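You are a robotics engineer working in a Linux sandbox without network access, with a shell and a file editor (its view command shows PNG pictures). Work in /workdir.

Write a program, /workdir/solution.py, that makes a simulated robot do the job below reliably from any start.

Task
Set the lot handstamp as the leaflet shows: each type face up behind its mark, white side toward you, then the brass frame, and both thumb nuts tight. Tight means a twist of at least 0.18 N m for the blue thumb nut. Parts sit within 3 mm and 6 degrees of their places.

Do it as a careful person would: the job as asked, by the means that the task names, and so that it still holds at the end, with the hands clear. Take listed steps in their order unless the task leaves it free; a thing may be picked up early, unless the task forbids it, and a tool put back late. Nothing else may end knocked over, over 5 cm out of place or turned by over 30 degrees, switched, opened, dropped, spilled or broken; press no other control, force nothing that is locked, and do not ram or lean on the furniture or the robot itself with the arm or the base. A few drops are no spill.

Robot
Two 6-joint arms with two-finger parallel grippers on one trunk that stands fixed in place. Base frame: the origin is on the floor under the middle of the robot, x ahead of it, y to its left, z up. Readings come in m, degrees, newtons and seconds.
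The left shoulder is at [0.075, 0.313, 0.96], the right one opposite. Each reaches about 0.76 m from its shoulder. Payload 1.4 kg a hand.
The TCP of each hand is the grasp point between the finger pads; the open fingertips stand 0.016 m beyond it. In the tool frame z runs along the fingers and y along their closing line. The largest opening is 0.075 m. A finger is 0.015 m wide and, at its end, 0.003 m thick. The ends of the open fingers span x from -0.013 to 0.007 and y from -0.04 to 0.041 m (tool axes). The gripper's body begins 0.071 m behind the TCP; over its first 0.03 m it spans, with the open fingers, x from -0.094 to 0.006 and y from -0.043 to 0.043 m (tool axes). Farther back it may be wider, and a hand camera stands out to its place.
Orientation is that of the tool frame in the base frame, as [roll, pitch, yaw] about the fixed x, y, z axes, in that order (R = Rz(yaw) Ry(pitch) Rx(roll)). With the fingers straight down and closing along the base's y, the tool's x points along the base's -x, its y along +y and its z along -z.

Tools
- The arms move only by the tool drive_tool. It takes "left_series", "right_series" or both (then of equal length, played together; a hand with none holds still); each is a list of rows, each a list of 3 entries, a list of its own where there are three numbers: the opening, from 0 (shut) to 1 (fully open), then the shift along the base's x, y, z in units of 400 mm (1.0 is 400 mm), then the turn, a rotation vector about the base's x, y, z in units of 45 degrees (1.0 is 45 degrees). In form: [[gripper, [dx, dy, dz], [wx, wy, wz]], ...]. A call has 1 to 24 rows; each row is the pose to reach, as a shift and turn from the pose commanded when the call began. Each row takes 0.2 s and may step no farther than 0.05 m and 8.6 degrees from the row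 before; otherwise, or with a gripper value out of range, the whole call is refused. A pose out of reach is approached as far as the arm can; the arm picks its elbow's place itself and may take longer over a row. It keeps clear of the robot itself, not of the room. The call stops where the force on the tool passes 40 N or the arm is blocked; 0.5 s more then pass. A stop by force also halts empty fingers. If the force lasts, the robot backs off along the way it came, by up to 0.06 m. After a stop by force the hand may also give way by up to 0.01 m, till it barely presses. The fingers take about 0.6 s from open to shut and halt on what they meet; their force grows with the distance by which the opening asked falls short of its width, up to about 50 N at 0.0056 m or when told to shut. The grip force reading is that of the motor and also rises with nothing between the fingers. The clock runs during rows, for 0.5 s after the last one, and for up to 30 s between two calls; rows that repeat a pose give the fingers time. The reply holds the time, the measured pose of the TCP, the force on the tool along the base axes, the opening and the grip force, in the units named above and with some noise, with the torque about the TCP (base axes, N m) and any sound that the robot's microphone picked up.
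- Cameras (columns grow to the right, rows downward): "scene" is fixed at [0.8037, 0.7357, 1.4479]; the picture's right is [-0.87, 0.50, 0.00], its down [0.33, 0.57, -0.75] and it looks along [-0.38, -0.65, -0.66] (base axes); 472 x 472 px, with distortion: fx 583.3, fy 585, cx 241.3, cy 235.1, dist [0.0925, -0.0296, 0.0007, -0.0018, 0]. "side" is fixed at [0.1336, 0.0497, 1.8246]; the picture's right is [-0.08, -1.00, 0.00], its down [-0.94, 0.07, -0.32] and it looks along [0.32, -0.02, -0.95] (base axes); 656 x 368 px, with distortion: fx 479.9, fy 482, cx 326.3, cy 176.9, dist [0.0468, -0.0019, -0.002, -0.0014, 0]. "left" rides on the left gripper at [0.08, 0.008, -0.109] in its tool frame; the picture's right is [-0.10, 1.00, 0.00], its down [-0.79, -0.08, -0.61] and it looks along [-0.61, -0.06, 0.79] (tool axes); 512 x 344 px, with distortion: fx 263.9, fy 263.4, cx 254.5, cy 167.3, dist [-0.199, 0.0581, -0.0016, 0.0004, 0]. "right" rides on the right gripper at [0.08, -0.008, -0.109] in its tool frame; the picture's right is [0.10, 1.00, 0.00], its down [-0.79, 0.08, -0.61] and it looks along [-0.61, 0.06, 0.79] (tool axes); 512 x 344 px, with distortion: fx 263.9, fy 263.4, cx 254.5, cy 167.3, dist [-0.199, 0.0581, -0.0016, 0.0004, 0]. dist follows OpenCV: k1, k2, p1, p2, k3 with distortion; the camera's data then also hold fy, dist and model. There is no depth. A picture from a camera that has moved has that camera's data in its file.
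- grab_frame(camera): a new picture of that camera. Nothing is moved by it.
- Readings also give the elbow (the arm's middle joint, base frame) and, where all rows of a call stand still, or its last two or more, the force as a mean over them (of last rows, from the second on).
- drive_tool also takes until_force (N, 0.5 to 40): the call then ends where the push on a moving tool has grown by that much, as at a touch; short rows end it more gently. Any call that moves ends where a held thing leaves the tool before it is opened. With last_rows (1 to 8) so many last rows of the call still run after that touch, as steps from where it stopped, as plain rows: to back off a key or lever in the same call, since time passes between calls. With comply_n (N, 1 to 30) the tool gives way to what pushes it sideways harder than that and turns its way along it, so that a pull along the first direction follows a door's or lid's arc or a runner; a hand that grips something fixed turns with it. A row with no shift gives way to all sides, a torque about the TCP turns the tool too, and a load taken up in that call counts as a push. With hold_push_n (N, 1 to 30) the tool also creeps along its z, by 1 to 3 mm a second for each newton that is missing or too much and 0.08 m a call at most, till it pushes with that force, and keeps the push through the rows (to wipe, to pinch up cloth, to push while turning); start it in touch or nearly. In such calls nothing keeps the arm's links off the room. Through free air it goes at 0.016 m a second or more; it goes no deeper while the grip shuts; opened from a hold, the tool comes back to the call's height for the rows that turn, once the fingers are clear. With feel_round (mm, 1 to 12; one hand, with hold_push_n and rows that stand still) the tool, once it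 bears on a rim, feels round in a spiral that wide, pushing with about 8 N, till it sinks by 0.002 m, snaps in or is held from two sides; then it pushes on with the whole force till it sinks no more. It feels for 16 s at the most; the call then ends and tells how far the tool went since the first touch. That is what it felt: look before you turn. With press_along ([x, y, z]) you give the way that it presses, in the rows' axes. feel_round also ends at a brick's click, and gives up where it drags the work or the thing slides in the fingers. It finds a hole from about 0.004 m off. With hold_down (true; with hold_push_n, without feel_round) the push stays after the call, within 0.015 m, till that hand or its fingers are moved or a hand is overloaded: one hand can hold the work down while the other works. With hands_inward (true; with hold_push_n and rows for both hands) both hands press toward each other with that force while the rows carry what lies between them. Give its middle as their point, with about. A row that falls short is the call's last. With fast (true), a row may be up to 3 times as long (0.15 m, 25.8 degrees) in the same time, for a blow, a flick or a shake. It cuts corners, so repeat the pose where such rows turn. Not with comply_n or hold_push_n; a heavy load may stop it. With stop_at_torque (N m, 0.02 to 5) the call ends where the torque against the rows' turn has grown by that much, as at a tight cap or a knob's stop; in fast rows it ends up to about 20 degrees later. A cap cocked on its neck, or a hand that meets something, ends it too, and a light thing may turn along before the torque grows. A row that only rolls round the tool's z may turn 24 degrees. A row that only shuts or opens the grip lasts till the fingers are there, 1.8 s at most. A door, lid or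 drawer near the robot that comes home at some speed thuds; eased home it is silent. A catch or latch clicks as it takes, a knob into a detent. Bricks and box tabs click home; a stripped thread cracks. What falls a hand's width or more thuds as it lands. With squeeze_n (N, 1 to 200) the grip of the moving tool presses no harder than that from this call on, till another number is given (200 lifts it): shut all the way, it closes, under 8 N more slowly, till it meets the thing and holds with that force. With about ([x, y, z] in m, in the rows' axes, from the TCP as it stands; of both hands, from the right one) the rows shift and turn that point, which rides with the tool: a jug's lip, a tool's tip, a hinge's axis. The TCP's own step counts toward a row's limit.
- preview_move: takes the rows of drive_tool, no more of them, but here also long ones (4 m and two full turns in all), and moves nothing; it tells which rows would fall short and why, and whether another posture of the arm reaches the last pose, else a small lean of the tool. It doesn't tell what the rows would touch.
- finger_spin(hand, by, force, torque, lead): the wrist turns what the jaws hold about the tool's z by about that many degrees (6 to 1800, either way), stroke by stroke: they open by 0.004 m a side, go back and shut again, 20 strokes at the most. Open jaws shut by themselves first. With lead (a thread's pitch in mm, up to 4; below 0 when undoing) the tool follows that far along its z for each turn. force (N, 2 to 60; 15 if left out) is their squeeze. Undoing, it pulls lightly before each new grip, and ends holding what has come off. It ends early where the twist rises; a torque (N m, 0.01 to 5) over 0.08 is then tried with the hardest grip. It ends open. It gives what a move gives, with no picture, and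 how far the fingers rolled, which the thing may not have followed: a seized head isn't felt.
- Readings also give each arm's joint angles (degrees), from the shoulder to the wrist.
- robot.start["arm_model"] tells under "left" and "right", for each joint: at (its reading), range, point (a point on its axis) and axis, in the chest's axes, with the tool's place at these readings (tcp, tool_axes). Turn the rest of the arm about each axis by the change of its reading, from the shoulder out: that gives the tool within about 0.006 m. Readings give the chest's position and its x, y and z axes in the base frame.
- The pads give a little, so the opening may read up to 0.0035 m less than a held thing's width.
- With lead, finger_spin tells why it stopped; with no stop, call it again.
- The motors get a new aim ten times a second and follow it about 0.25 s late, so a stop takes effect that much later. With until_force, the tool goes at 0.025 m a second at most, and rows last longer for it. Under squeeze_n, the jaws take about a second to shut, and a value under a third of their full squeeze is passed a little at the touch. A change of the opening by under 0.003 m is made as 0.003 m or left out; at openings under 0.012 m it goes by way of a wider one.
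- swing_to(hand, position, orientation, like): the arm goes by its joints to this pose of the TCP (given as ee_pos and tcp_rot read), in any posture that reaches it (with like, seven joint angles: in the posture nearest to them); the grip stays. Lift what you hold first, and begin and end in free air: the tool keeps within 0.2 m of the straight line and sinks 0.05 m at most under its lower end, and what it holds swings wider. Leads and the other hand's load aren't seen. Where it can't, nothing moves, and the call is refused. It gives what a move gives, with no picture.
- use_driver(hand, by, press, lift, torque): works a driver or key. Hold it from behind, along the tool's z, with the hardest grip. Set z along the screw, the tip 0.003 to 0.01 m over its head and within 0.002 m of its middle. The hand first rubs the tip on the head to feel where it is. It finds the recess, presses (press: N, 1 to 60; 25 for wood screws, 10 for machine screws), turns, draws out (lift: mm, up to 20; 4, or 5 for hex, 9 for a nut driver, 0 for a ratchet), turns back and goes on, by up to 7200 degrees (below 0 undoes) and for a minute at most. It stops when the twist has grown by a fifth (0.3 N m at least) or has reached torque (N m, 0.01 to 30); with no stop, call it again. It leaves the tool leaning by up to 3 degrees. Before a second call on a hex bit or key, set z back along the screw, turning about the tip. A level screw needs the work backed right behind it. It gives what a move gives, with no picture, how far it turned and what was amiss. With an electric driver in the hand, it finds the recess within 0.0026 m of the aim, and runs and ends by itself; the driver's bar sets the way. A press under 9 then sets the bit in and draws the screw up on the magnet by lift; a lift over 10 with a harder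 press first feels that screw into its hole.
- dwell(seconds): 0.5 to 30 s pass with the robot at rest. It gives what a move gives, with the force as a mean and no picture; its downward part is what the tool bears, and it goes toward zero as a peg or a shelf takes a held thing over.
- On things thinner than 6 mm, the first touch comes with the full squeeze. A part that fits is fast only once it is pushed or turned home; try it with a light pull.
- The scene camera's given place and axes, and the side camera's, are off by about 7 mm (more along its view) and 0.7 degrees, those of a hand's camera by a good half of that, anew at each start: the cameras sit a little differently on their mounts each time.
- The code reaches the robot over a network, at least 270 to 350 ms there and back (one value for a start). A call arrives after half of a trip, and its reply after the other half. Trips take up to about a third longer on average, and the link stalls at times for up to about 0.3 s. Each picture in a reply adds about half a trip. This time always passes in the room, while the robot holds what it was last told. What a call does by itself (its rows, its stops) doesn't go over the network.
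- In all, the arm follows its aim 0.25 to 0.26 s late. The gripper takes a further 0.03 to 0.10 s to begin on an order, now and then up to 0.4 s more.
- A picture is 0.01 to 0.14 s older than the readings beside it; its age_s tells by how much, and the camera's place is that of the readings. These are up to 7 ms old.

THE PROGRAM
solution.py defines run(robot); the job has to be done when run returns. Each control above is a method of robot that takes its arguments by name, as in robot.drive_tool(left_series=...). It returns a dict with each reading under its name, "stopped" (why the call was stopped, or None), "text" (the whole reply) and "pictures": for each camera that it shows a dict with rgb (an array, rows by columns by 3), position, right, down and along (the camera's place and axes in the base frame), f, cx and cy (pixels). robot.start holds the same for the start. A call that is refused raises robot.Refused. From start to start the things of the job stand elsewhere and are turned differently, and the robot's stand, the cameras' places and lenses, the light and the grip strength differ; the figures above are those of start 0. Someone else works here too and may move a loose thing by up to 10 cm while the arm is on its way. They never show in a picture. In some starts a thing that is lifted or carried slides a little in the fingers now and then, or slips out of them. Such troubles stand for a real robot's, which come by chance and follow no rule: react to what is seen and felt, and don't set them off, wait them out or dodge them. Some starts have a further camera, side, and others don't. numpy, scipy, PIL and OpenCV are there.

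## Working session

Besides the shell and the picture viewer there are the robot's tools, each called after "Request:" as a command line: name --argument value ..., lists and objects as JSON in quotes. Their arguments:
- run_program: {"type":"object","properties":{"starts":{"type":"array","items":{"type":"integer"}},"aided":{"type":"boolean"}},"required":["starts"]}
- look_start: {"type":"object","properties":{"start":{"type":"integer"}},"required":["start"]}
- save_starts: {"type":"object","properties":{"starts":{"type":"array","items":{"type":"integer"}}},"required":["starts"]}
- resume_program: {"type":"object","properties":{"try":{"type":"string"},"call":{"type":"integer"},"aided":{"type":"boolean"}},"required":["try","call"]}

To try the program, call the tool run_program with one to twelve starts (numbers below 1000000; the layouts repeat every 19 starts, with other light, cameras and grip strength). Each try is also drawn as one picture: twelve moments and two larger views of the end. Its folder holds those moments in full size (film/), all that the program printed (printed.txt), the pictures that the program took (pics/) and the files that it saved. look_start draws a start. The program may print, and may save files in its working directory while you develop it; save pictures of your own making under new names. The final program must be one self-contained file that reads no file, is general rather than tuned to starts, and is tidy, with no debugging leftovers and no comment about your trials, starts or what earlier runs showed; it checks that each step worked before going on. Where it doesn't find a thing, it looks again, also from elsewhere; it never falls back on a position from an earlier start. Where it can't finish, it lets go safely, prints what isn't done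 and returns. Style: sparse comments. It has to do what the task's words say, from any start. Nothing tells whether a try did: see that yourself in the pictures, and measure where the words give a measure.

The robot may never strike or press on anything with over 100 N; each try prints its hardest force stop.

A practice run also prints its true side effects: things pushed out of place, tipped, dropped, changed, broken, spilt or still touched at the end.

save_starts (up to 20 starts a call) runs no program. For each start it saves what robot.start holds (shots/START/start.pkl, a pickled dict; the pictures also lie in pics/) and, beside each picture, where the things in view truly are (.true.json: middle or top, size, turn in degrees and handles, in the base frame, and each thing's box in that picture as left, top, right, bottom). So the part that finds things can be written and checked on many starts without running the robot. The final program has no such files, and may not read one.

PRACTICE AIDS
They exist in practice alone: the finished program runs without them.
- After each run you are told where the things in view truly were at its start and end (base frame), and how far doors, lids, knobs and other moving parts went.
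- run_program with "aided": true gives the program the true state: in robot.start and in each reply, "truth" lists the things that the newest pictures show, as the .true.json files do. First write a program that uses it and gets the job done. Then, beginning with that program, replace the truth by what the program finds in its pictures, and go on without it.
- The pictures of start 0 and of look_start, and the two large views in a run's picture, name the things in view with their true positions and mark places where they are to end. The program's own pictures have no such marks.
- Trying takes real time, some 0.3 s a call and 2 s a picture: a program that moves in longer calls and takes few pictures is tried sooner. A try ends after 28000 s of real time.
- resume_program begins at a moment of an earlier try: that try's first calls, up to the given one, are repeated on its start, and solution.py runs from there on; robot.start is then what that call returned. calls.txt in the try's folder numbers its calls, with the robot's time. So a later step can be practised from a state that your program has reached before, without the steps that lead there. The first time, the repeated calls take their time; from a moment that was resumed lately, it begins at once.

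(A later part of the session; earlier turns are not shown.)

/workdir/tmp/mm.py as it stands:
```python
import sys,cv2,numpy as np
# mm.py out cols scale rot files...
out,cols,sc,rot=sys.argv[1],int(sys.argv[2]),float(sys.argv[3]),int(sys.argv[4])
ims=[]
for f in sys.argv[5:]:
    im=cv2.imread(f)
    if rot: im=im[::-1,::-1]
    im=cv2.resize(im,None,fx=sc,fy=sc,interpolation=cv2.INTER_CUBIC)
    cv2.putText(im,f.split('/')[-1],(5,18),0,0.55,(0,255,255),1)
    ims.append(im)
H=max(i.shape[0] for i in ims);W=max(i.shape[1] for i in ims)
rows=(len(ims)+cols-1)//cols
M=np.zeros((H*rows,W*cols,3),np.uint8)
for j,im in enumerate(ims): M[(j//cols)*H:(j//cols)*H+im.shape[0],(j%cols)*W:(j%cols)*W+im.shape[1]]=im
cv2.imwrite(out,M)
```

View /workdir/tmp/v1.png

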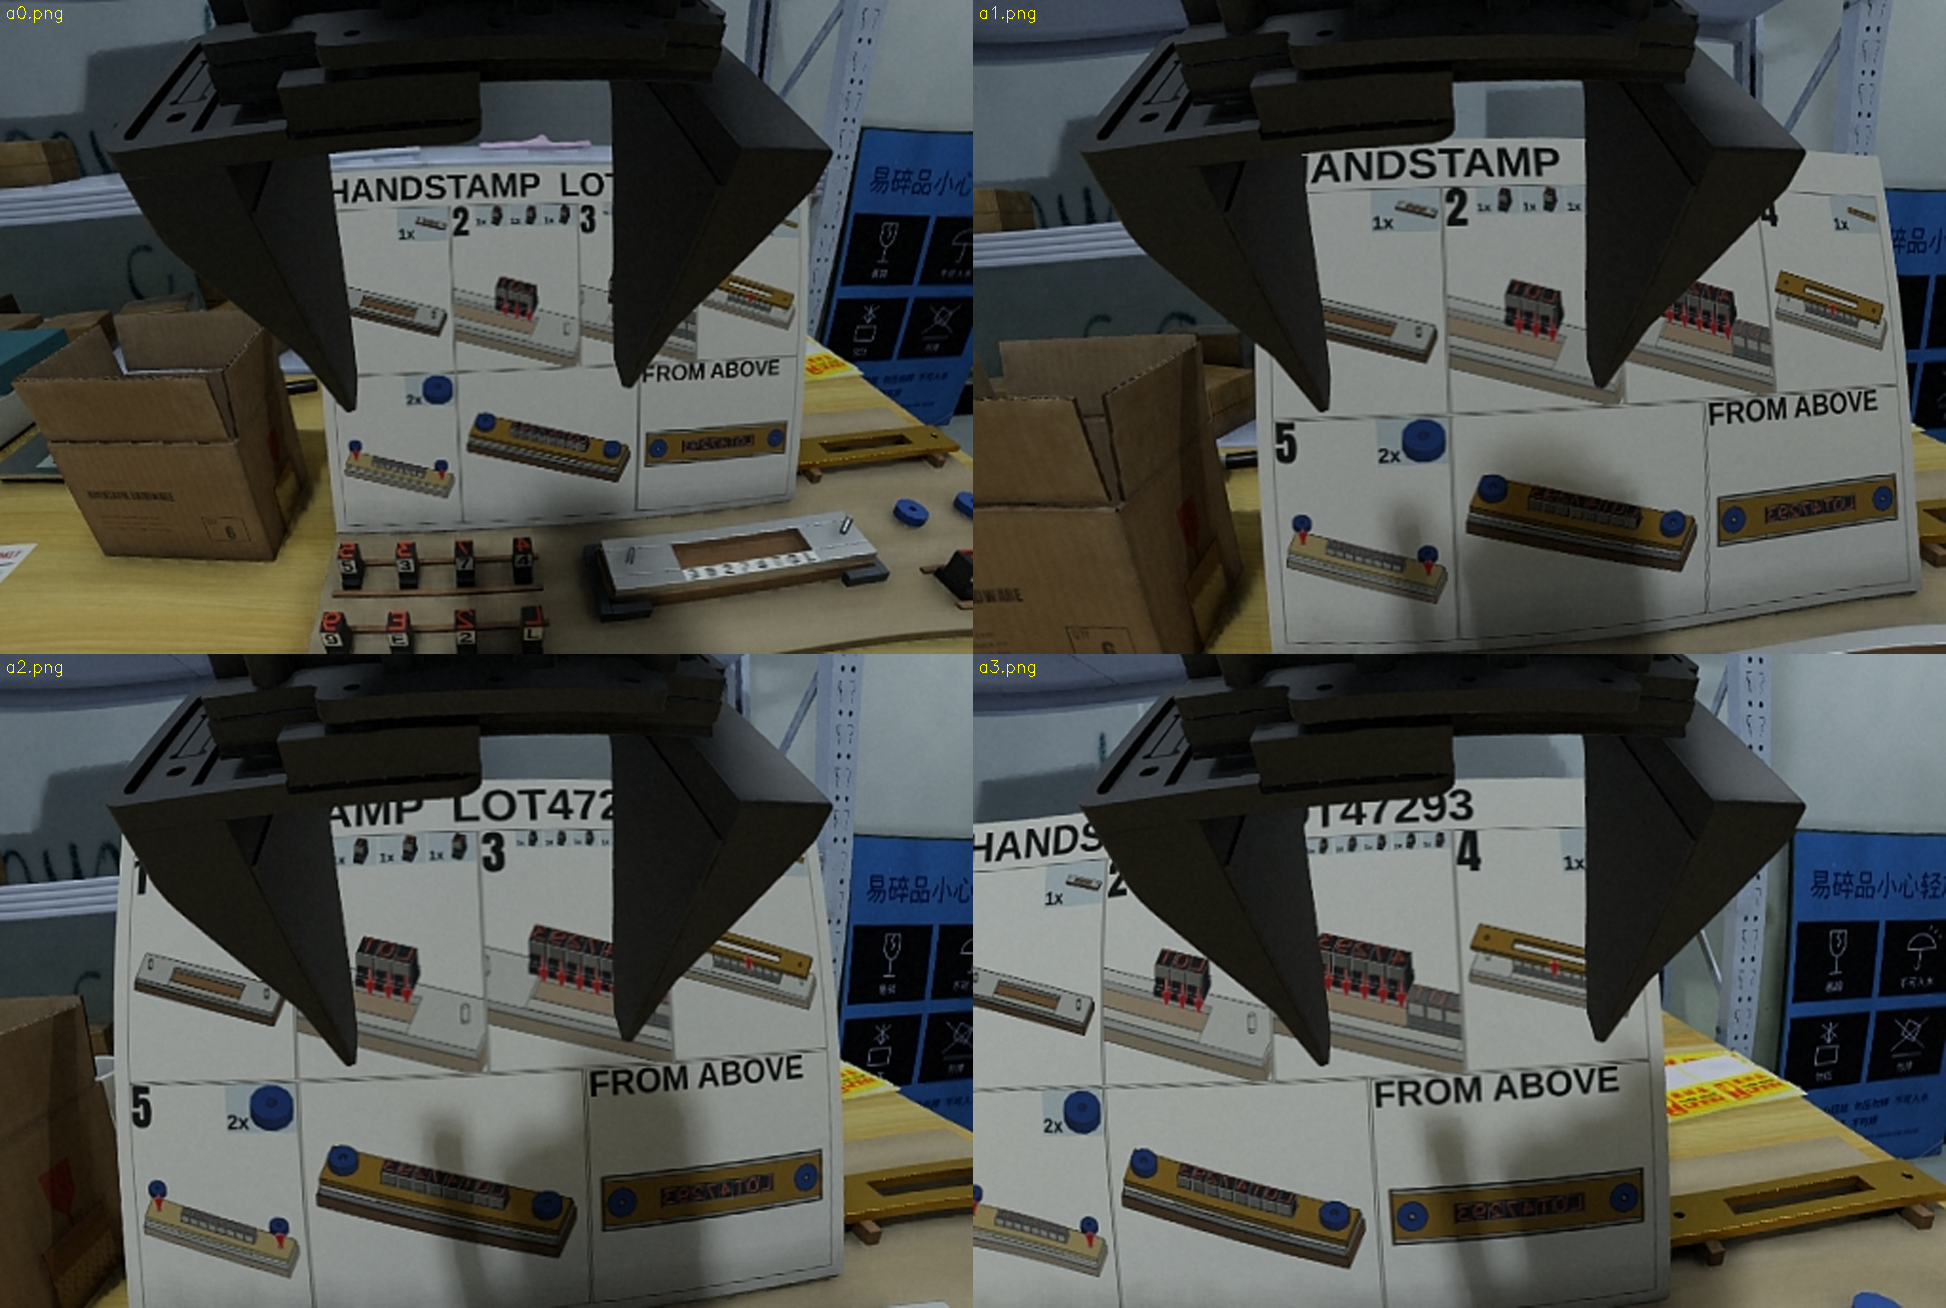

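View /workdir/tmp/v2.png

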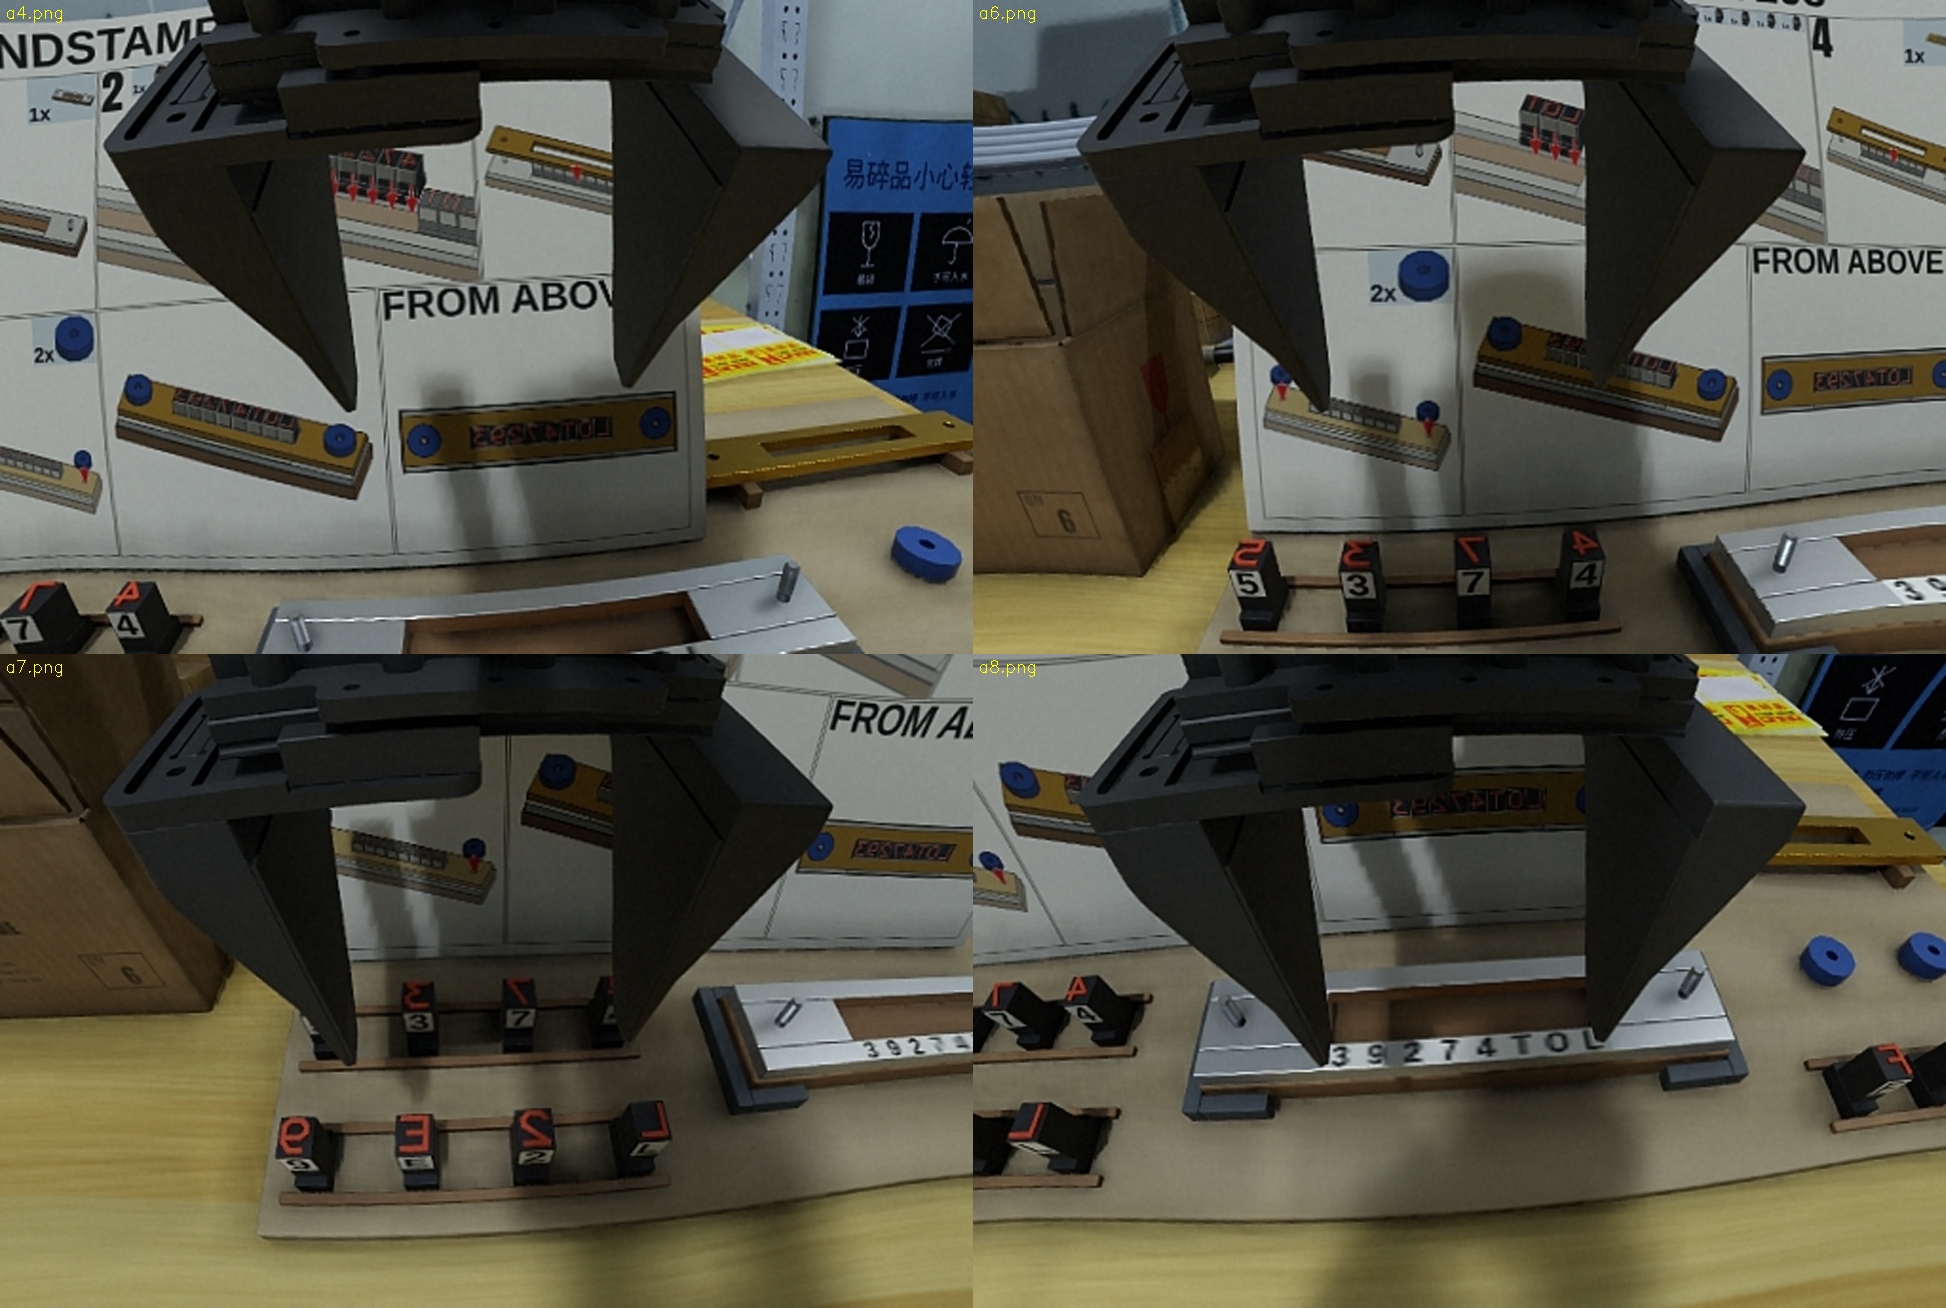

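```bash
cd /workdir; cat > kin.py <<'E'
import numpy as np
from scipy.spatial.transform import Rotation as Rot
def rpy(a): return Rot.from_euler('xyz',a,degrees=True).as_matrix()
class Kin:
    J=[0,1,3,4,5,6]
    def __init__(s,start,h):
        m=start['arm_model'][h]
        s.at=np.radians(m['at'])[s.J]; s.rng=np.radians(m['range'])[s.J]
        c=np.array(start['chest position'])
        s.pt=np.array(m['point'])[s.J]+c; s.ax=np.array(m['axis'])[s.J]; s.ax/=np.linalg.norm(s.ax,axis=1)[:,None]
        s.p0=np.array(m['tcp'])+c; s.R0=Rot.from_matrix(np.array(m['tool_axes']).T).as_matrix()
    def fk(s,q,jac=False):
        R=np.eye(3);t=np.zeros(3);P=[];A=[]
        for i in range(6):
            P.append(R@s.pt[i]+t);A.append(R@s.ax[i])
            r=Rot.from_rotvec(s.ax[i]*(q[i]-s.at[i])).as_matrix()
            t=t+R@(s.pt[i]-r@s.pt[i]);R=R@r
        p=R@s.p0+t;Rt=R@s.R0
        if not jac: return p,Rt
        P=np.array(P);A=np.array(A)
        return p,Rt,np.vstack([np.cross(A,p-P).T,A.T])
    def ik(s,p,R,q=None):
        q=s.at.copy() if q is None else q.copy()
        for _ in range(60):
            a,Ra,J=s.fk(q,True)
            e=np.r_[p-a,0.2*Rot.from_matrix(R@Ra.T).as_rotvec()]
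            if np.linalg.norm(e)<1e-6: break
            J[3:]*=0.2
            d=np.linalg.solve(J.T@J+1e-5*np.eye(6),J.T@e)
            d*=min(1,0.3/np.abs(d).max())
            q=np.clip(q+d,s.rng[:,0],s.rng[:,1])
        return q,np.linalg.norm(e)
E
cat > tmp/k1.py <<'E'
import sys;sys.path.insert(0,'.')
from kin import *
import pickle
s=pickle.load(open('shots/0/start.pkl','rb'))
np.set_printoptions(precision=1,suppress=True,linewidth=150)
K={h:Kin(s,h) for h in('left','right')}
import glob
for f in sorted(glob.glob('runs/004_start0/a*.pkl'))[:0]:
    r=pickle.load(open(f,'rb')); print(r.keys())
def t(h,p,yaw,pitch=0):
    R=Rot.from_euler('y',-pitch,degrees=True).as_matrix()@rpy([180,0,180+yaw])
    q,e=K[h].ik(np.array(p),R); print(h,p,yaw,pitch,np.degrees(q),'%.4f'%e)
print(np.degrees(K['left'].ik(np.array([0.4002, 0.3018, 0.9981]),rpy([179.9, 29.3, 180.0]))[0]))
for z in(0.74,0.80,0.85):
    t('right',[0.643,-0.113,z],0); t('right',[0.643,-0.313,z],0);t('right',[0.528,0.1,z],0);t('right',[0.528,0.19,z],0); t('right',[0.528,0.06,z],0)
for y in(-90,90):
  for z in(0.75,0.82):
    t('right',[0.528,0.08,z],y);t('right',[0.428,-0.12,z],y);t('right',[0.383,-0.405,z],y);t('right',[0.483,-0.16,z],y)
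    t('left',[0.528,0.05,z],y);t('left',[0.528,-0.15,z],y);t('left',[0.428,-0.15,z],y);t('left',[0.545,0.405,z],y);t('left',[0.383,0.073,z],y)
E
python3 tmp/k1.py
```

```text
[ -0.3  -2.4 105.   48.2  90.   -0.3]
right [0.643, -0.113, 0.74] 0 0 [16.5 93.7  2.  82.6 90.  16.6] 0.1124
right [0.643, -0.313, 0.74] 0 0 [-1.2 83.3 23.2 72.3 90.  -1.2] 0.0878
right [0.528, 0.1, 0.74] 0 0 [37.9 93.8  2.  82.8 90.  38.1] 0.1088
right [0.528, 0.19, 0.74] 0 0 [43.3 93.6  2.  82.2 90.1 43.6] 0.1646
right [0.528, 0.06, 0.74] 0 0 [35.1 80.  29.8 66.5 90.  35.5] 0.0767
right [0.643, -0.113, 0.8] 0 0 [16.5 74.3 29.9 70.4 90.  16.8] 0.1043
right [0.643, -0.313, 0.8] 0 0 [-1.2 79.6 19.2 79.3 90.  -1.2] 0.0911
right [0.528, 0.1, 0.8] 0 0 [37.9 76.4 26.2 75.6 90.  38.1] 0.1120
right [0.528, 0.19, 0.8] 0 0 [43.6 74.4 30.7 57.7 90.1 45.8] 0.1225
right [0.528, 0.06, 0.8] 0 0 [35.1 77.4 23.8 77.6 90.  35.2] 0.0911
right [0.643, -0.113, 0.85] 0 0 [16.4 71.3 27.2 78.8 90.1 16.5] 0.1220
right [0.643, -0.313, 0.85] 0 0 [-1.2 74.9 19.2 79.7 90.1 -1.3] 0.0842
right [0.528, 0.1, 0.85] 0 0 [37.8 74.2 21.3 79.4 90.1 38. ] 0.1092
right [0.528, 0.19, 0.85] 0 0 [43.1 72.4 26.4 77.7 90.2 43.4] 0.1718
right [0.528, 0.06, 0.85] 0 0 [35.  74.4 20.1 79.6 90.  35.2] 0.0837
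right [0.528, 0.08, 0.75] -90 0 [ 35.7  84.2  19.2  76.   90.  118. ] 0.0532
right [0.428, -0.12, 0.75] -90 0 [ 20.3  43.  101.   36.   90.  110.3] 0.0000
right [0.383, -0.405, 0.75] -90 0 [-24.7  37.1 112.2  30.7  90.   65.2] 0.0000
right [0.483, -0.16, 0.75] -90 0 [ 12.8  50.3  86.8  43.   90.  102.8] 0.0000
left [0.528, 0.05, 0.75] -90 0 [ 32.1  92.5   2.   85.2  90.  -57.9] 0.0170
left [0.528, -0.15, 0.75] -90 0 [ 46.4  89.6   8.5  80.1  90.  -42.1] 0.1410
left [0.428, -0.15, 0.75] -90 0 [ 53.3  81.4  25.1  72.4  90.  -36.7] 0.0769
left [0.545, 0.405, 0.75] -90 0 [ -7.2  62.4  62.6  54.9  90.  -97.2] 0.0000
left [0.383, 0.073, 0.75] -90 0 [ 40.   48.   91.2  40.8  90.  -50. ] 0.0000
right [0.528, 0.08, 0.82] -90 0 [ 35.7  82.1   9.   88.   90.1 118. ] 0.0593
right [0.428, -0.12, 0.82] -90 0 [ 20.3  34.4  97.1  48.5  90.  110.3] 0.0000
right [0.383, -0.405, 0.82] -90 0 [-24.7  27.5 108.3  44.2  90.   65.2] 0.0000
right [0.483, -0.16, 0.82] -90 0 [ 12.8  42.9  82.6  54.6  90.  102.8] 0.0000
left [0.528, 0.05, 0.82] -90 0 [ 32.1  72.8  27.   79.2  90.  -58. ] 0.0224
left [0.528, -0.15, 0.82] -90 0 [ 46.3  86.3   2.7  88.   89.9 -41.7] 0.1422
left [0.428, -0.15, 0.82] -90 0 [ 53.3  77.6  19.2  79.5  90.  -36.6] 0.0760
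left [0.545, 0.405, 0.82] -90 0 [ -7.2  56.7  57.2  66.1  90.  -97.2] 0.0000
left [0.383, 0.073, 0.82] -90 0 [ 40.   40.3  87.1  52.6  90.  -50. ] 0.0000
right [0.528, 0.08, 0.75] 90 0 [ 42.1  92.5   2.7  83.6  90.  -47.6] 0.0918
right [0.428, -0.12, 0.75] 90 0 [ 31.3  49.7  87.9  42.4  90.  -58.7] 0.0000
right [0.383, -0.405, 0.75] 90 0 [ -10.7   33.1  119.9   27.    90.  -100.7] 0.0000
right [0.483, -0.16, 0.75] 90 0 [ 23.5  55.8  75.8  48.4  90.  -66.5] 0.0000
left [0.528, 0.05, 0.75] 90 0 [ 23.8  69.4  48.8  61.9  90.  113.8] 0.0000
left [0.528, -0.15, 0.75] 90 0 [ 41.   87.8  12.5  76.7  90.4 118. ] 0.0956
left [0.428, -0.15, 0.75] 90 0 [ 47.6  91.5   3.9  84.4  90.  118. ] 0.0732
left [0.545, 0.405, 0.75] 90 0 [-17.1  67.9  51.6  60.4  90.   72.9] 0.0000
left [0.383, 0.073, 0.75] 90 0 [ 29.5  39.5 107.6  32.8  90.  118. ] 0.0055
right [0.528, 0.08, 0.82] 90 0 [ 42.1  86.3   2.   88.   90.  -47.6] 0.0908
right [0.428, -0.12, 0.82] 90 0 [ 31.3  42.2  83.8  54.1  90.  -58.7] 0.0000
right [0.383, -0.405, 0.82] 90 0 [ -10.7   22.6  115.8   41.6   90.  -100.7] 0.0000
right [0.483, -0.16, 0.82] 90 0 [ 23.5  49.2  71.3  59.6  90.  -66.5] 0.0000
left [0.528, 0.05, 0.82] 90 0 [ 23.8  65.1  41.2  73.8  90.  113.8] 0.0000
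left [0.528, -0.15, 0.82] 90 0 [ 40.9  83.9   6.6  88.   90.2 118. ] 0.1056
left [0.428, -0.15, 0.82] 90 0 [ 47.8  84.9   2.   88.   90.7 118. ] 0.0733
left [0.545, 0.405, 0.82] 90 0 [-17.1  63.3  44.6  72.1  90.   72.9] 0.0000
left [0.383, 0.073, 0.82] 90 0 [ 29.5  30.4 103.7  45.9  90.  118. ] 0.0055
```

```bash
cd /workdir; cat > lib0.py <<'E'
import numpy as np, cv2, json, pickle
from scipy.spatial.transform import Rotation as Rot
def rpy(a): return Rot.from_euler('xyz',a,degrees=True).as_matrix()
def rx(a): return Rot.from_euler('x',a,degrees=True).as_matrix()
def ry(a): return Rot.from_euler('y',a,degrees=True).as_matrix()
def rz(a): return Rot.from_euler('z',a,degrees=True).as_matrix()
DOWN=rpy([180,0,180])
class X:
    def __init__(s,robot):
        s.r=robot; s.last=robot.start; s.g={'left':1.,'right':1.}; s.log=[]
    def keep(s,r,tag):
        if 'left_ee_pos' in r: s.last=r
        s.log.append((tag,{k:v for k,v in r.items() if k!='pictures'}))
        return r
    def pose(s,h): return np.array(s.last[h+'_ee_pos']),rpy(s.last[h+'_tcp_rot'])
    def snap(s,cam,name):
        r=s.r.grab_frame(camera=cam)
        p=r['pictures'][cam]
        pickle.dump({'pic':p,'cam':cam,'state':{k:v for k,v in s.last.items() if k not in('pictures',)},'truth':r.get('truth')},open(f'{name}.pkl','wb'))
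        cv2.imwrite(f'{name}.png',p['rgb'][:,:,::-1])
        return p
    def swing(s,h,p,R):
        o=Rot.from_matrix(R).as_euler('xyz',degrees=True)
        try:
            r=s.keep(s.r.swing_to(hand=h,position=list(map(float,p)),orientation=list(map(float,o))),('swing',h,list(p),R))
            print(h,np.round(p,3),o.round(),'->',r[h+'_ee_pos'],r[h+'_tcp_rot'],r[h+'_joint angles'],r['stopped'])
            return r
        except s.r.Refused as e:
            print('refused',p,o,e)
    def rel(s,h,d,w=(0,0,0),g=None,step=0.03,hold=0,**kw):
        if g is not None: s.g[h]=g
        d=np.array(d,float);w=np.array(w,float)
        n=int(max(1,np.ceil(np.linalg.norm(d)/step),np.ceil(np.linalg.norm(w)/7)))
        rows=[[s.g[h],list(d*k/n/0.4),list(w*k/n/45)] for k in list(range(1,n+1))+[n]*hold]
        return s.keep(s.r.drive_tool(**{h+'_series':rows},**kw),('rel',h,d,w,s.g[h],kw))
    def go(s,h,p,R,**kw):
        a,Ra=s.pose(h)
        r=s.rel(h,np.array(p)-a,Rot.from_matrix(R@Ra.T).as_rotvec(degrees=True),**kw)
        print(h,np.round(p,3),'->',r[h+'_ee_pos'],r[h+'_tcp_rot'],r[h+'_joint angles'],r['stopped'])
        return r
    def save(s): pickle.dump(s.log,open('log.pkl','wb'))
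E
cat lib0.py > solution.py; cat >> solution.py <<'E'
def run(robot):
    x=X(robot)
    def T(yaw,tilt=0,side=0): return rx(side)@ry(-tilt)@rz(yaw)@DOWN
    x.swing('left',[0.33,0.2,0.92],T(0,10)); x.snap('left','l00')
    r=x.rel('left',[0,0,0]); print(r['text'],list(r['pictures']))
    L=[([0.39,0.2,0.83],T(0,10)),([0.40,0.2,0.79],T(0,20)),([0.42,0.1,0.80],T(0,20)),([0.43,0.05,0.79],T(0,20)),([0.43,0.0,0.79],T(0,35)),([0.41,0.0,0.82],T(0,10)),
       ([0.43,0.03,0.80],T(90,0,-25)),([0.43,0.09,0.80],T(90,0,-15)),([0.41,0.17,0.80],T(90,0,-25)),([0.41,0.24,0.795],T(90,0,0)),([0.40,0.24,0.80],T(45,0,0)),([0.39,0.24,0.80],T(-45,0,0)),([0.39,0.24,0.80],T(-80,0,0)),([0.40,0.12,0.80],T(-80,0,0))]
    for i,(p,R) in enumerate(L):
        x.go('left',p,R); x.snap('left','l%02d'%(i+1))
    x.go('left',[0.38,0.15,0.85],T(0,15))
    for ax in range(3):
        for sg,n in((1,6),(-1,12),(1,6)):
            for k in range(n):
                d=np.zeros(3);d[ax]=sg*0.002
                r=x.rel('left',d); print(ax,sg,r['left_ee_pos'],r['left_tcp_rot'],r['left_joint angles'],r['left_contact_force'])
    x.go('left',[0.30,0.3,0.92],T(0,0))
    x.swing('right',[0.33,-0.25,0.92],T(0,10)); x.snap('right','r00')
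    L=[([0.39,-0.27,0.80],T(0,10)),([0.45,-0.22,0.80],T(0,10)),([0.53,-0.21,0.80],T(0,20)),([0.54,-0.28,0.78],T(0,20)),([0.53,-0.21,0.81],T(-90,0,10)),([0.45,-0.2,0.80],T(-90,0,10)),([0.42,-0.1,0.80],T(-90,0,20)),([0.42,-0.03,0.80],T(-90,0,25)),([0.42,-0.08,0.80],T(0,20))]
    for i,(p,R) in enumerate(L):
        x.go('right',p,R); x.snap('right','r%02d'%(i+1))
    x.go('right',[0.33,-0.1,0.92],T(0,0))
    x.go('left',[0.33,0.1,0.88],T(-80,0))
    x.snap('left','h0');x.snap('right','h1');x.snap('side','h2');x.snap('scene','h3')
    x.save()
E
```

```text
(no output)
```

Request:
run_program --starts '[10]' --aided true

```text
start 10: the program ran to its end; ended at 146 s after 131 calls; force stops 0; side effects: none; picture: runs/005_start10/film.png
truly, at the start (base frame, m): figure nine type middle [0.383, 0.305, 0.74], turned -90.0 degrees; figure two type middle [0.383, 0.217, 0.74], turned -90.0 degrees; letter l type middle [0.383, 0.173, 0.74], turned -90.0 degrees; figure three type middle [0.445, 0.261, 0.74], turned -90.0 degrees; figure seven type middle [0.445, 0.217, 0.74], turned -90.0 degrees; figure four type middle [0.445, 0.173, 0.74], turned -90.0 degrees; letter t type middle [0.383, -0.261, 0.74], turned -90.0 degrees; letter o type middle [0.383, -0.305, 0.74], turned -90.0 degrees; brass clamp frame middle [0.543, -0.213, 0.738], turned -90.0 degrees; blue thumb nut middle [0.448, -0.176, 0.728], turned 29.0 degrees; blue thumb nut middle [0.453, -0.265, 0.728], turned -90.0 degrees; letter f type middle [0.383, -0.173, 0.74], turned -90.0 degrees; stamp leaflet middle [0.56, 0.118, 0.867], turned -90.0 degrees; letter e type middle [0.383, 0.261, 0.74], turned -90.0 degrees; figure one type middle [0.383, -0.217, 0.74],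 turned -90.0 degrees; figure five type middle [0.445, 0.305, 0.74], turned -90.0 degrees
truly, at the end (base frame, m): figure nine type middle [0.383, 0.305, 0.74], turned -90.0 degrees; figure two type middle [0.383, 0.217, 0.74], turned -90.0 degrees; letter l type middle [0.383, 0.173, 0.74], turned -90.0 degrees; figure three type middle [0.445, 0.261, 0.74], turned -90.0 degrees; figure seven type middle [0.445, 0.217, 0.74], turned -90.0 degrees; figure four type middle [0.445, 0.173, 0.74], turned -90.0 degrees; letter t type middle [0.383, -0.261, 0.74], turned -90.0 degrees; letter o type middle [0.383, -0.305, 0.74], turned -90.0 degrees; brass clamp frame middle [0.543, -0.213, 0.738], turned -90.0 degrees; blue thumb nut middle [0.448, -0.176, 0.728], turned 29.0 degrees; blue thumb nut middle [0.453, -0.265, 0.728], turned -90.0 degrees; letter f type middle [0.383, -0.173, 0.74], turned -90.0 degrees; handstamp block middle [0.428, 0.0, 0.744], turned -90.0 degrees; figure one type middle [0.383, -0.217, 0.74], turned -90.0 degrees; letter e type middle [0.383, 0.261, 0.74], turned -90.0 degrees; stamp leaflet middle [0.56, 0.118, 0.867], turned -90.0 degrees
truly, parts that move: packing carton right flap turns from -90 (shut) to 60 (open) degrees: 5 at the start, 5 to 5 on the way, 5 at the end; packing carton front flap turns from -90 (shut) to 60 (open) degrees: 6 at the start, 6 to 6 on the way, 6 at the end
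1 [0.3805, 0.1477, 0.8434] [-179.6, 15.0, -179.6] [25.3, 20.9, 0.0, 111.1, 34.3, 96.1, 24.9] [0.1, -0.2, -0.3]
2 -1 [0.3807, 0.1477, 0.842] [-179.6, 15.0, -179.6] [25.3, 21.1, 0.0, 111.3, 33.9, 96.1, 24.9] [0.1, 0.0, 0.8]
2 1 [0.3805, 0.1475, 0.8419] [-179.6, 15.0, -179.6] [25.3, 21.1, 0.0, 111.2, 34.0, 96.1, 24.9] [-1.1, 1.3, 0.8]
2 1 [0.3806, 0.1477, 0.8421] [-179.6, 15.0, -179.6] [25.3, 21.0, 0.0, 111.2, 34.0, 96.1, 24.9] [-0.5, 0.5, 0.8]
2 1 [0.3801, 0.1482, 0.8424] [-179.7, 14.9, -179.6] [25.3, 21.0, 0.0, 111.2, 34.1, 96.1, 24.9] [0.7, -0.3, 0.4]
2 1 [0.3786, 0.1488, 0.8422] [-179.8, 14.5, -179.7] [25.3, 21.0, 0.0, 111.2, 34.6, 96.1, 24.9] [0.2, 0.1, -0.6]
2 1 [0.3779, 0.149, 0.8424] [-179.9, 14.4, -179.7] [25.3, 21.0, 0.0, 111.2, 34.8, 96.1, 24.9] [-0.1, -0.4, -0.7]
2 1 [0.3762, 0.1501, 0.8423] [179.9, 14.0, -179.7] [25.2, 21.0, 0.0, 111.2, 35.3, 96.1, 24.8] [-0.8, -0.4, -0.7]
left [0.3  0.3  0.92] -> [0.302, 0.299, 0.922] [179.8, -0.4, 179.9] [0.4, 5.0, 0.0, 112.8, 62.7, 90.2, 0.2] None
right [ 0.33 -0.25  0.92] [180.  10. 180.] -> [0.3316, -0.2474, 0.9199] [179.8, 9.6, -179.8] [10.3, 3.1, 0.0, 114.2, 53.1, 91.5, 10.0] None
right [ 0.39 -0.27  0.8 ] -> [0.3835, -0.2725, 0.8007] [-179.5, 10.0, 179.9] [4.9, 24.2, 0.0, 117.7, 28.1, 91.4, 4.9] None
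right [ 0.45 -0.22  0.8 ] -> [0.4544, -0.2208, 0.8011] [179.4, 10.8, 179.9] [10.8, 37.4, 0.0, 95.8, 36.0, 91.4, 10.6] None
right [ 0.53 -0.21  0.8 ] -> [0.5269, -0.2122, 0.7999] [-180.0, 19.1, 179.8] [11.0, 45.6, 0.0, 82.4, 33.3, 93.7, 10.6] None
right [ 0.54 -0.28  0.78] -> [0.5432, -0.2758, 0.7824] [-179.3, 20.3, 180.0] [3.2, 48.1, 0.0, 82.4, 29.3, 91.8, 3.0] None
right [ 0.53 -0.21  0.81] -> [0.5294, -0.212, 0.798] [179.8, -9.2, 91.0] [2.2, 53.9, 0.0, 69.9, 55.8, 80.8, 91.2] None
right [ 0.45 -0.2   0.8 ] -> [0.4498, -0.2027, 0.8032] [-179.9, -10.0, 89.5] [3.7, 36.9, 0.0, 100.0, 42.5, 80.0, 94.3] None
right [ 0.42 -0.1   0.8 ] -> [0.4229, -0.0992, 0.8016] [-180.0, -19.8, 89.5] [15.9, 35.4, 0.0, 107.3, 31.6, 71.1, 107.3] None
right [ 0.42 -0.03  0.8 ] -> [0.4174, -0.031, 0.8036] [179.6, -25.0, 90.2] [24.0, 37.8, 0.0, 105.4, 25.8, 67.4, 116.1] None
right [ 0.42 -0.08  0.8 ] -> [0.4212, -0.0771, 0.7951] [179.8, 18.3, 179.1] [32.4, 37.4, 0.0, 97.9, 29.2, 99.8, 32.0] None
right [ 0.33 -0.1   0.92] -> [0.3298, -0.1027, 0.9163] [-179.1, 0.1, -179.2] [32.6, 23.3, 0.0, 91.0, 66.1, 90.8, 31.8] None
left [0.33 0.1  0.88] -> [0.3285, 0.1027, 0.8839] [-179.7, 0.4, 100.7] [40.8, 23.6, 0.0, 98.0, 58.3, 89.5, -38.5] None
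```

```bash
cd /workdir; R=runs/005_start10; sed -n 19,85p $R/printed.txt | cut -c1-140; python3 tmp/mm.py tmp/v1.png 2 1.9 1 $R/l03.png $R/l04.png $R/l07.png $R/l10.png;  python3 tmp/mm.py tmp/v2.png 2 1.9 1 $R/r02.png $R/r04.png $R/r08.png $R/h0.png
```

```text
right_joint angles: [31.7, 16.8, 0.0, 93.1, 69.8, 89.5, 31.4]
right_elbow: [0.1421, -0.25, 1.2129]
left joints allow a turn about the tool's z of: [140.0, -100.0]
chest position: [-0.0002, -0.0001, 0.9597]
chest axes: [[1.0, 0.0, 0.0], [0.0, 1.0, 0.0], [0.0, 0.0, 1.0]] []
left [0.39 0.2  0.83] -> [0.3841, 0.2031, 0.8326] [179.8, 9.9, -179.9] [16.0, 22.8, 0.0, 111.0, 36.7, 92.9, 15.9] None
left [0.4  0.2  0.79] -> [0.4077, 0.1997, 0.7938] [-179.6, 20.6, -179.7] [16.7, 24.5, 0.0, 120.3, 15.3, 95.6, 16.0] None
left [0.42 0.1  0.8 ] -> [0.4169, 0.1026, 0.7971] [179.9, 20.1, 179.6] [30.1, 32.9, 0.0, 105.3, 24.2, 99.9, 28.2] None
left [0.43 0.05 0.79] -> [0.4313, 0.0484, 0.7906] [-180.0, 20.0, 179.9] [35.2, 41.6, 0.0, 91.8, 30.0, 101.4, 33.5] None
left [0.43 0.   0.79] -> [0.429, 0.0113, 0.7841] [179.1, 30.3, 179.4] [42.0, 41.7, 0.0, 95.6, 19.6, 110.2, 37.4] None
left [0.41 0.   0.82] -> [0.4091, -0.0016, 0.8247] [-179.9, 11.6, 179.8] [40.0, 47.4, 0.0, 72.3, 51.3, 97.3, 39.3] None
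left [0.43 0.03 0.8 ] -> [0.4288, 0.0302, 0.7925] [179.2, -24.9, -89.5] [23.3, 41.6, 0.0, 101.5, 27.1, 67.0, 115.7] None
left [0.43 0.09 0.8 ] -> [0.4309, 0.0862, 0.8014] [179.5, -16.0, -89.3] [18.7, 37.4, 0.0, 102.0, 35.6, 74.8, 110.0] None
left [0.41 0.17 0.8 ] -> [0.4121, 0.1736, 0.8006] [-179.8, -23.9, -90.2] [3.0, 33.4, 0.0, 113.1, 32.0, 66.2, 93.2] None
left [0.41  0.24  0.795] -> [0.4072, 0.2392, 0.7928] [180.0, -1.2, -90.3] [2.2, 29.7, 0.0, 112.7, 37.6, 88.8, 92.0] None
left [0.4  0.24 0.8 ] -> [0.4024, 0.2416, 0.8076] [-178.8, 0.4, -134.1] [3.9, 31.4, 0.0, 105.4, 42.1, 89.5, 49.8] None
left [0.39 0.24 0.8 ] -> [0.3885, 0.2404, 0.7954] [-179.9, -0.3, 134.8] [14.2, 33.5, 0.0, 105.3, 41.6, 90.1, -30.9] None
left [0.39 0.24 0.8 ] -> [0.3905, 0.2406, 0.8007] [-179.9, -0.1, 100.1] [16.9, 29.6, 0.0, 110.3, 40.2, 90.0, -63.0] None
left [0.4  0.12 0.8 ] -> [0.4017, 0.1186, 0.8042] [179.4, 0.9, 99.2] [32.7, 39.5, 0.0, 92.3, 47.2, 89.8, -48.0] None
left [0.38 0.15 0.85] -> [0.3769, 0.1473, 0.8451] [180.0, 13.7, 179.4] [25.5, 21.1, 0.0, 110.2, 36.2, 95.8, 24.3] None
0 1 [0.3775, 0.149, 0.8452] [-180.0, 13.7, 179.6] [25.2, 21.1, 0.0, 110.2, 36.2, 95.8, 24.2] [0.7, -0.1, -1.1]
0 1 [0.3783, 0.1491, 0.8454] [180.0, 13.8, 179.7] [25.1, 21.2, 0.0, 110.1, 36.2, 95.8, 24.2] [-0.9, 1.2, -0.3]
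0 1 [0.3803, 0.1493, 0.8465] [-179.9, 14.0, 179.9] [25.0, 21.2, 0.0, 109.9, 36.2, 95.8, 24.2] [-0.3, -0.5, 0.7]
0 1 [0.3842, 0.1484, 0.8491] [-179.6, 14.6, -179.9] [24.9, 21.2, 0.0, 109.2, 36.2, 95.8, 24.2] [-1.3, -0.4, 0.3]
0 1 [0.387, 0.1485, 0.8492] [-179.6, 14.8, -179.7] [24.6, 21.5, 0.0, 108.8, 36.1, 95.8, 24.2] [-1.3, 1.1, -0.8]
0 1 [0.389, 0.1484, 0.8493] [-179.5, 14.8, -179.7] [24.6, 21.8, 0.0, 108.3, 36.2, 95.8, 24.1] [-1.1, 0.5, -0.3]
0 -1 [0.389, 0.1484, 0.8495] [-179.5, 14.9, -179.7] [24.6, 21.8, 0.0, 108.3, 36.2, 95.8, 24.1] [-0.2, -0.9, -0.2]
0 -1 [0.3888, 0.1479, 0.8495] [-179.5, 14.8, -179.7] [24.7, 21.8, 0.0, 108.3, 36.2, 95.8, 24.2] [0.2, 0.0, 1.0]
0 -1 [0.3866, 0.1479, 0.8481] [-179.7, 14.6, -179.8] [24.8, 21.8, 0.0, 108.6, 36.2, 95.8, 24.2] [1.4, 0.0, 0.5]
0 -1 [0.3846, 0.1491, 0.8467] [-179.8, 14.2, -179.9] [24.8, 21.8, 0.0, 109.0, 36.2, 95.8, 24.2] [0.7, -0.5, 0.2]
0 -1 [0.3809, 0.1498, 0.8453] [-180.0, 13.8, 180.0] [24.9, 21.5, 0.0, 109.7, 36.2, 95.8, 24.2] [1.9, 0.1, 0.0]
0 -1 [0.3793, 0.1504, 0.8457] [-180.0, 13.8, 180.0] [24.9, 21.2, 0.0, 110.0, 36.2, 95.8, 24.3] [2.0, -0.6, -0.3]
0 -1 [0.3775, 0.1508, 0.8452] [-180.0, 13.9, 180.0] [25.0, 20.8, 0.0, 110.6, 35.9, 95.8, 24.4] [0.9, -0.8, 1.3]
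0 -1 [0.3749, 0.151, 0.8457] [-180.0, 13.8, 180.0] [25.1, 20.4, 0.0, 111.1, 35.9, 95.8, 24.5] [0.4, -0.9, 0.3]
0 -1 [0.3729, 0.151, 0.8448] [-180.0, 13.7, 180.0] [25.2, 20.2, 0.0, 111.7, 35.7, 95.8, 24.6] [1.8, 0.5, 0.7]
0 -1 [0.3717, 0.1503, 0.8454] [-180.0, 13.8, 180.0] [25.4, 19.9, 0.0, 111.9, 35.7, 95.8, 24.8] [0.9, 0.0, -1.0]
0 -1 [0.3694, 0.1512, 0.8462] [-180.0, 13.8, 180.0] [25.4, 19.3, 0.0, 112.5, 35.7, 95.8, 24.8] [1.6, -0.3, -0.7]
0 -1 [0.367, 0.1511, 0.8459] [180.0, 13.7, 180.0] [25.6, 19.0, 0.0, 113.0, 35.5, 95.9, 25.0] [0.3, -1.1, -0.6]
0 1 [0.367, 0.151, 0.8458] [180.0, 13.7, 180.0] [25.6, 19.0, 0.0, 113.0, 35.5, 95.9, 25.0] [0.3, -0.5, -0.3]
0 1 [0.3673, 0.1516, 0.8457] [180.0, 13.7, 180.0] [25.5, 19.1, 0.0, 113.0, 35.5, 95.8, 24.9] [-0.5, -0.3, -1.1]
0 1 [0.3696, 0.1504, 0.8472] [-179.8, 14.1, -179.9] [25.5, 19.1, 0.0, 112.6, 35.5, 95.8, 24.9] [-0.4, 1.1, 0.0]
0 1 [0.3725, 0.1494, 0.849] [-179.6, 14.5, -179.8] [25.5, 19.1, 0.0, 112.2, 35.5, 95.9, 24.9] [-0.2, 0.7, 0.6]
0 1 [0.3747, 0.1487, 0.8498] [-179.5, 14.7, -179.8] [25.4, 19.3, 0.0, 111.6, 35.5, 95.8, 24.9] [-0.7, -0.1, -0.2]
0 1 [0.377, 0.1482, 0.8498] [-179.5, 14.8, -179.7] [25.3, 19.7, 0.0, 111.1, 35.6, 95.8, 24.9] [-1.6, -0.1, 0.2]
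1 1 [0.3775, 0.1489, 0.8499] [-179.5, 14.8, -179.7] [25.2, 19.7, 0.0, 111.1, 35.5, 95.8, 24.8] [-1.2, 0.5, 0.0]
1 1 [0.3786, 0.1511, 0.8499] [-179.5, 14.8, -179.6] [24.9, 19.7, 0.0, 111.1, 35.6, 95.8, 24.5] [-0.9, -0.5, 0.0]
1 1 [0.3796, 0.1535, 0.8499] [-179.6, 14.8, -179.6] [24.5, 19.7, 0.0, 111.1, 35.5, 95.8, 24.1] [-0.1, -1.2, 0.6]
1 1 [0.3798, 0.155, 0.8496] [-179.7, 14.8, -179.6] [24.3, 19.7, 0.0, 111.1, 35.5, 95.8, 23.9] [-0.1, -0.3, -1.2]
1 1 [0.3799, 0.1564, 0.8495] [-179.8, 14.7, -179.6] [24.0, 19.7, 0.0, 111.2, 35.5, 95.8, 23.7] [1.8, -0.3, 0.4]
1 1 [0.3792, 0.1593, 0.8485] [-180.0, 14.5, -179.7] [23.7, 19.7, 0.0, 111.5, 35.5, 95.8, 23.4] [1.0, -0.4, 0.4]
1 -1 [0.3789, 0.1588, 0.8484] [-180.0, 14.4, -179.7] [23.8, 19.7, 0.0, 111.5, 35.5, 95.8, 23.4] [-0.1, 0.1, 0.5]
1 -1 [0.3785, 0.1577, 0.8481] [180.0, 14.4, -179.9] [24.0, 19.7, 0.0, 111.5, 35.5, 95.8, 23.5] [0.1, -0.1, 0.6]
1 -1 [0.3783, 0.1572, 0.848] [180.0, 14.4, -179.8] [24.1, 19.7, 0.0, 111.5, 35.5, 95.8, 23.5] [-0.8, 1.3, 0.2]
1 -1 [0.3776, 0.1551, 0.8483] [-179.9, 14.5, -179.9] [24.4, 19.7, 0.0, 111.5, 35.5, 95.8, 23.8] [0.1, 0.9, -0.3]
1 -1 [0.3773, 0.1534, 0.8484] [-179.8, 14.5, -179.9] [24.6, 19.7, 0.0, 111.4, 35.5, 95.9, 24.0] [-0.9, 0.6, -1.4]
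1 -1 [0.3778, 0.1513, 0.849] [-179.7, 14.7, -179.9] [24.9, 19.8, 0.0, 111.2, 35.6, 95.9, 24.3] [-1.7, 0.5, 0.2]
1 -1 [0.3775, 0.1491, 0.849] [-179.6, 14.7, -179.9] [25.2, 20.0, 0.0, 111.0, 35.5, 95.9, 24.6] [-0.6, 0.4, 0.2]
1 -1 [0.3777, 0.1468, 0.8491] [-179.6, 14.6, -179.9] [25.5, 20.2, 0.0, 110.7, 35.7, 95.9, 24.9] [-1.3, 1.1, -0.5]
1 -1 [0.3782, 0.1451, 0.8487] [-179.5, 14.7, -179.9] [25.7, 20.3, 0.0, 110.5, 35.7, 95.9, 25.1] [-1.4, 0.7, 0.3]
1 -1 [0.3784, 0.1424, 0.8493] [-179.5, 14.7, -179.9] [26.1, 20.5, 0.0, 110.1, 35.9, 96.0, 25.4] [-1.1, 1.0, 0.4]
1 -1 [0.3783, 0.1407, 0.8491] [-179.5, 14.8, -179.9] [26.4, 20.6, 0.0, 110.0, 35.9, 96.1, 25.7] [-0.9, 0.7, 0.1]
1 -1 [0.3784, 0.1389, 0.8491] [-179.5, 14.7, -179.9] [26.6, 20.9, 0.0, 109.6, 36.1, 96.1, 26.0] [-1.2, 1.3, 0.0]
1 1 [0.379, 0.1394, 0.849] [-179.5, 14.7, -179.8] [26.5, 20.9, 0.0, 109.6, 36.1, 96.1, 25.9] [1.3, 0.8, -0.6]
1 1 [0.3794, 0.1405, 0.8491] [-179.5, 14.7, -179.7] [26.3, 20.9, 0.0, 109.6, 36.1, 96.1, 25.9] [-0.8, 0.4, -0.5]
1 1 [0.3796, 0.1409, 0.8493] [-179.5, 14.7, -179.7] [26.2, 20.9, 0.0, 109.6, 36.1, 96.1, 25.8] [1.2, -0.1, 0.8]
1 1 [0.3802, 0.1425, 0.8493] [-179.6, 14.7, -179.6] [26.0, 20.9, 0.0, 109.6, 36.1, 96.1, 25.6] [-0.1, -0.7, 0.0]
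1 1 [0.3798, 0.1445, 0.8485] [-179.7, 14.6, -179.7] [25.7, 20.9, 0.0, 109.8, 36.1, 96.1, 25.3] [0.7, 0.1, -0.1]
```

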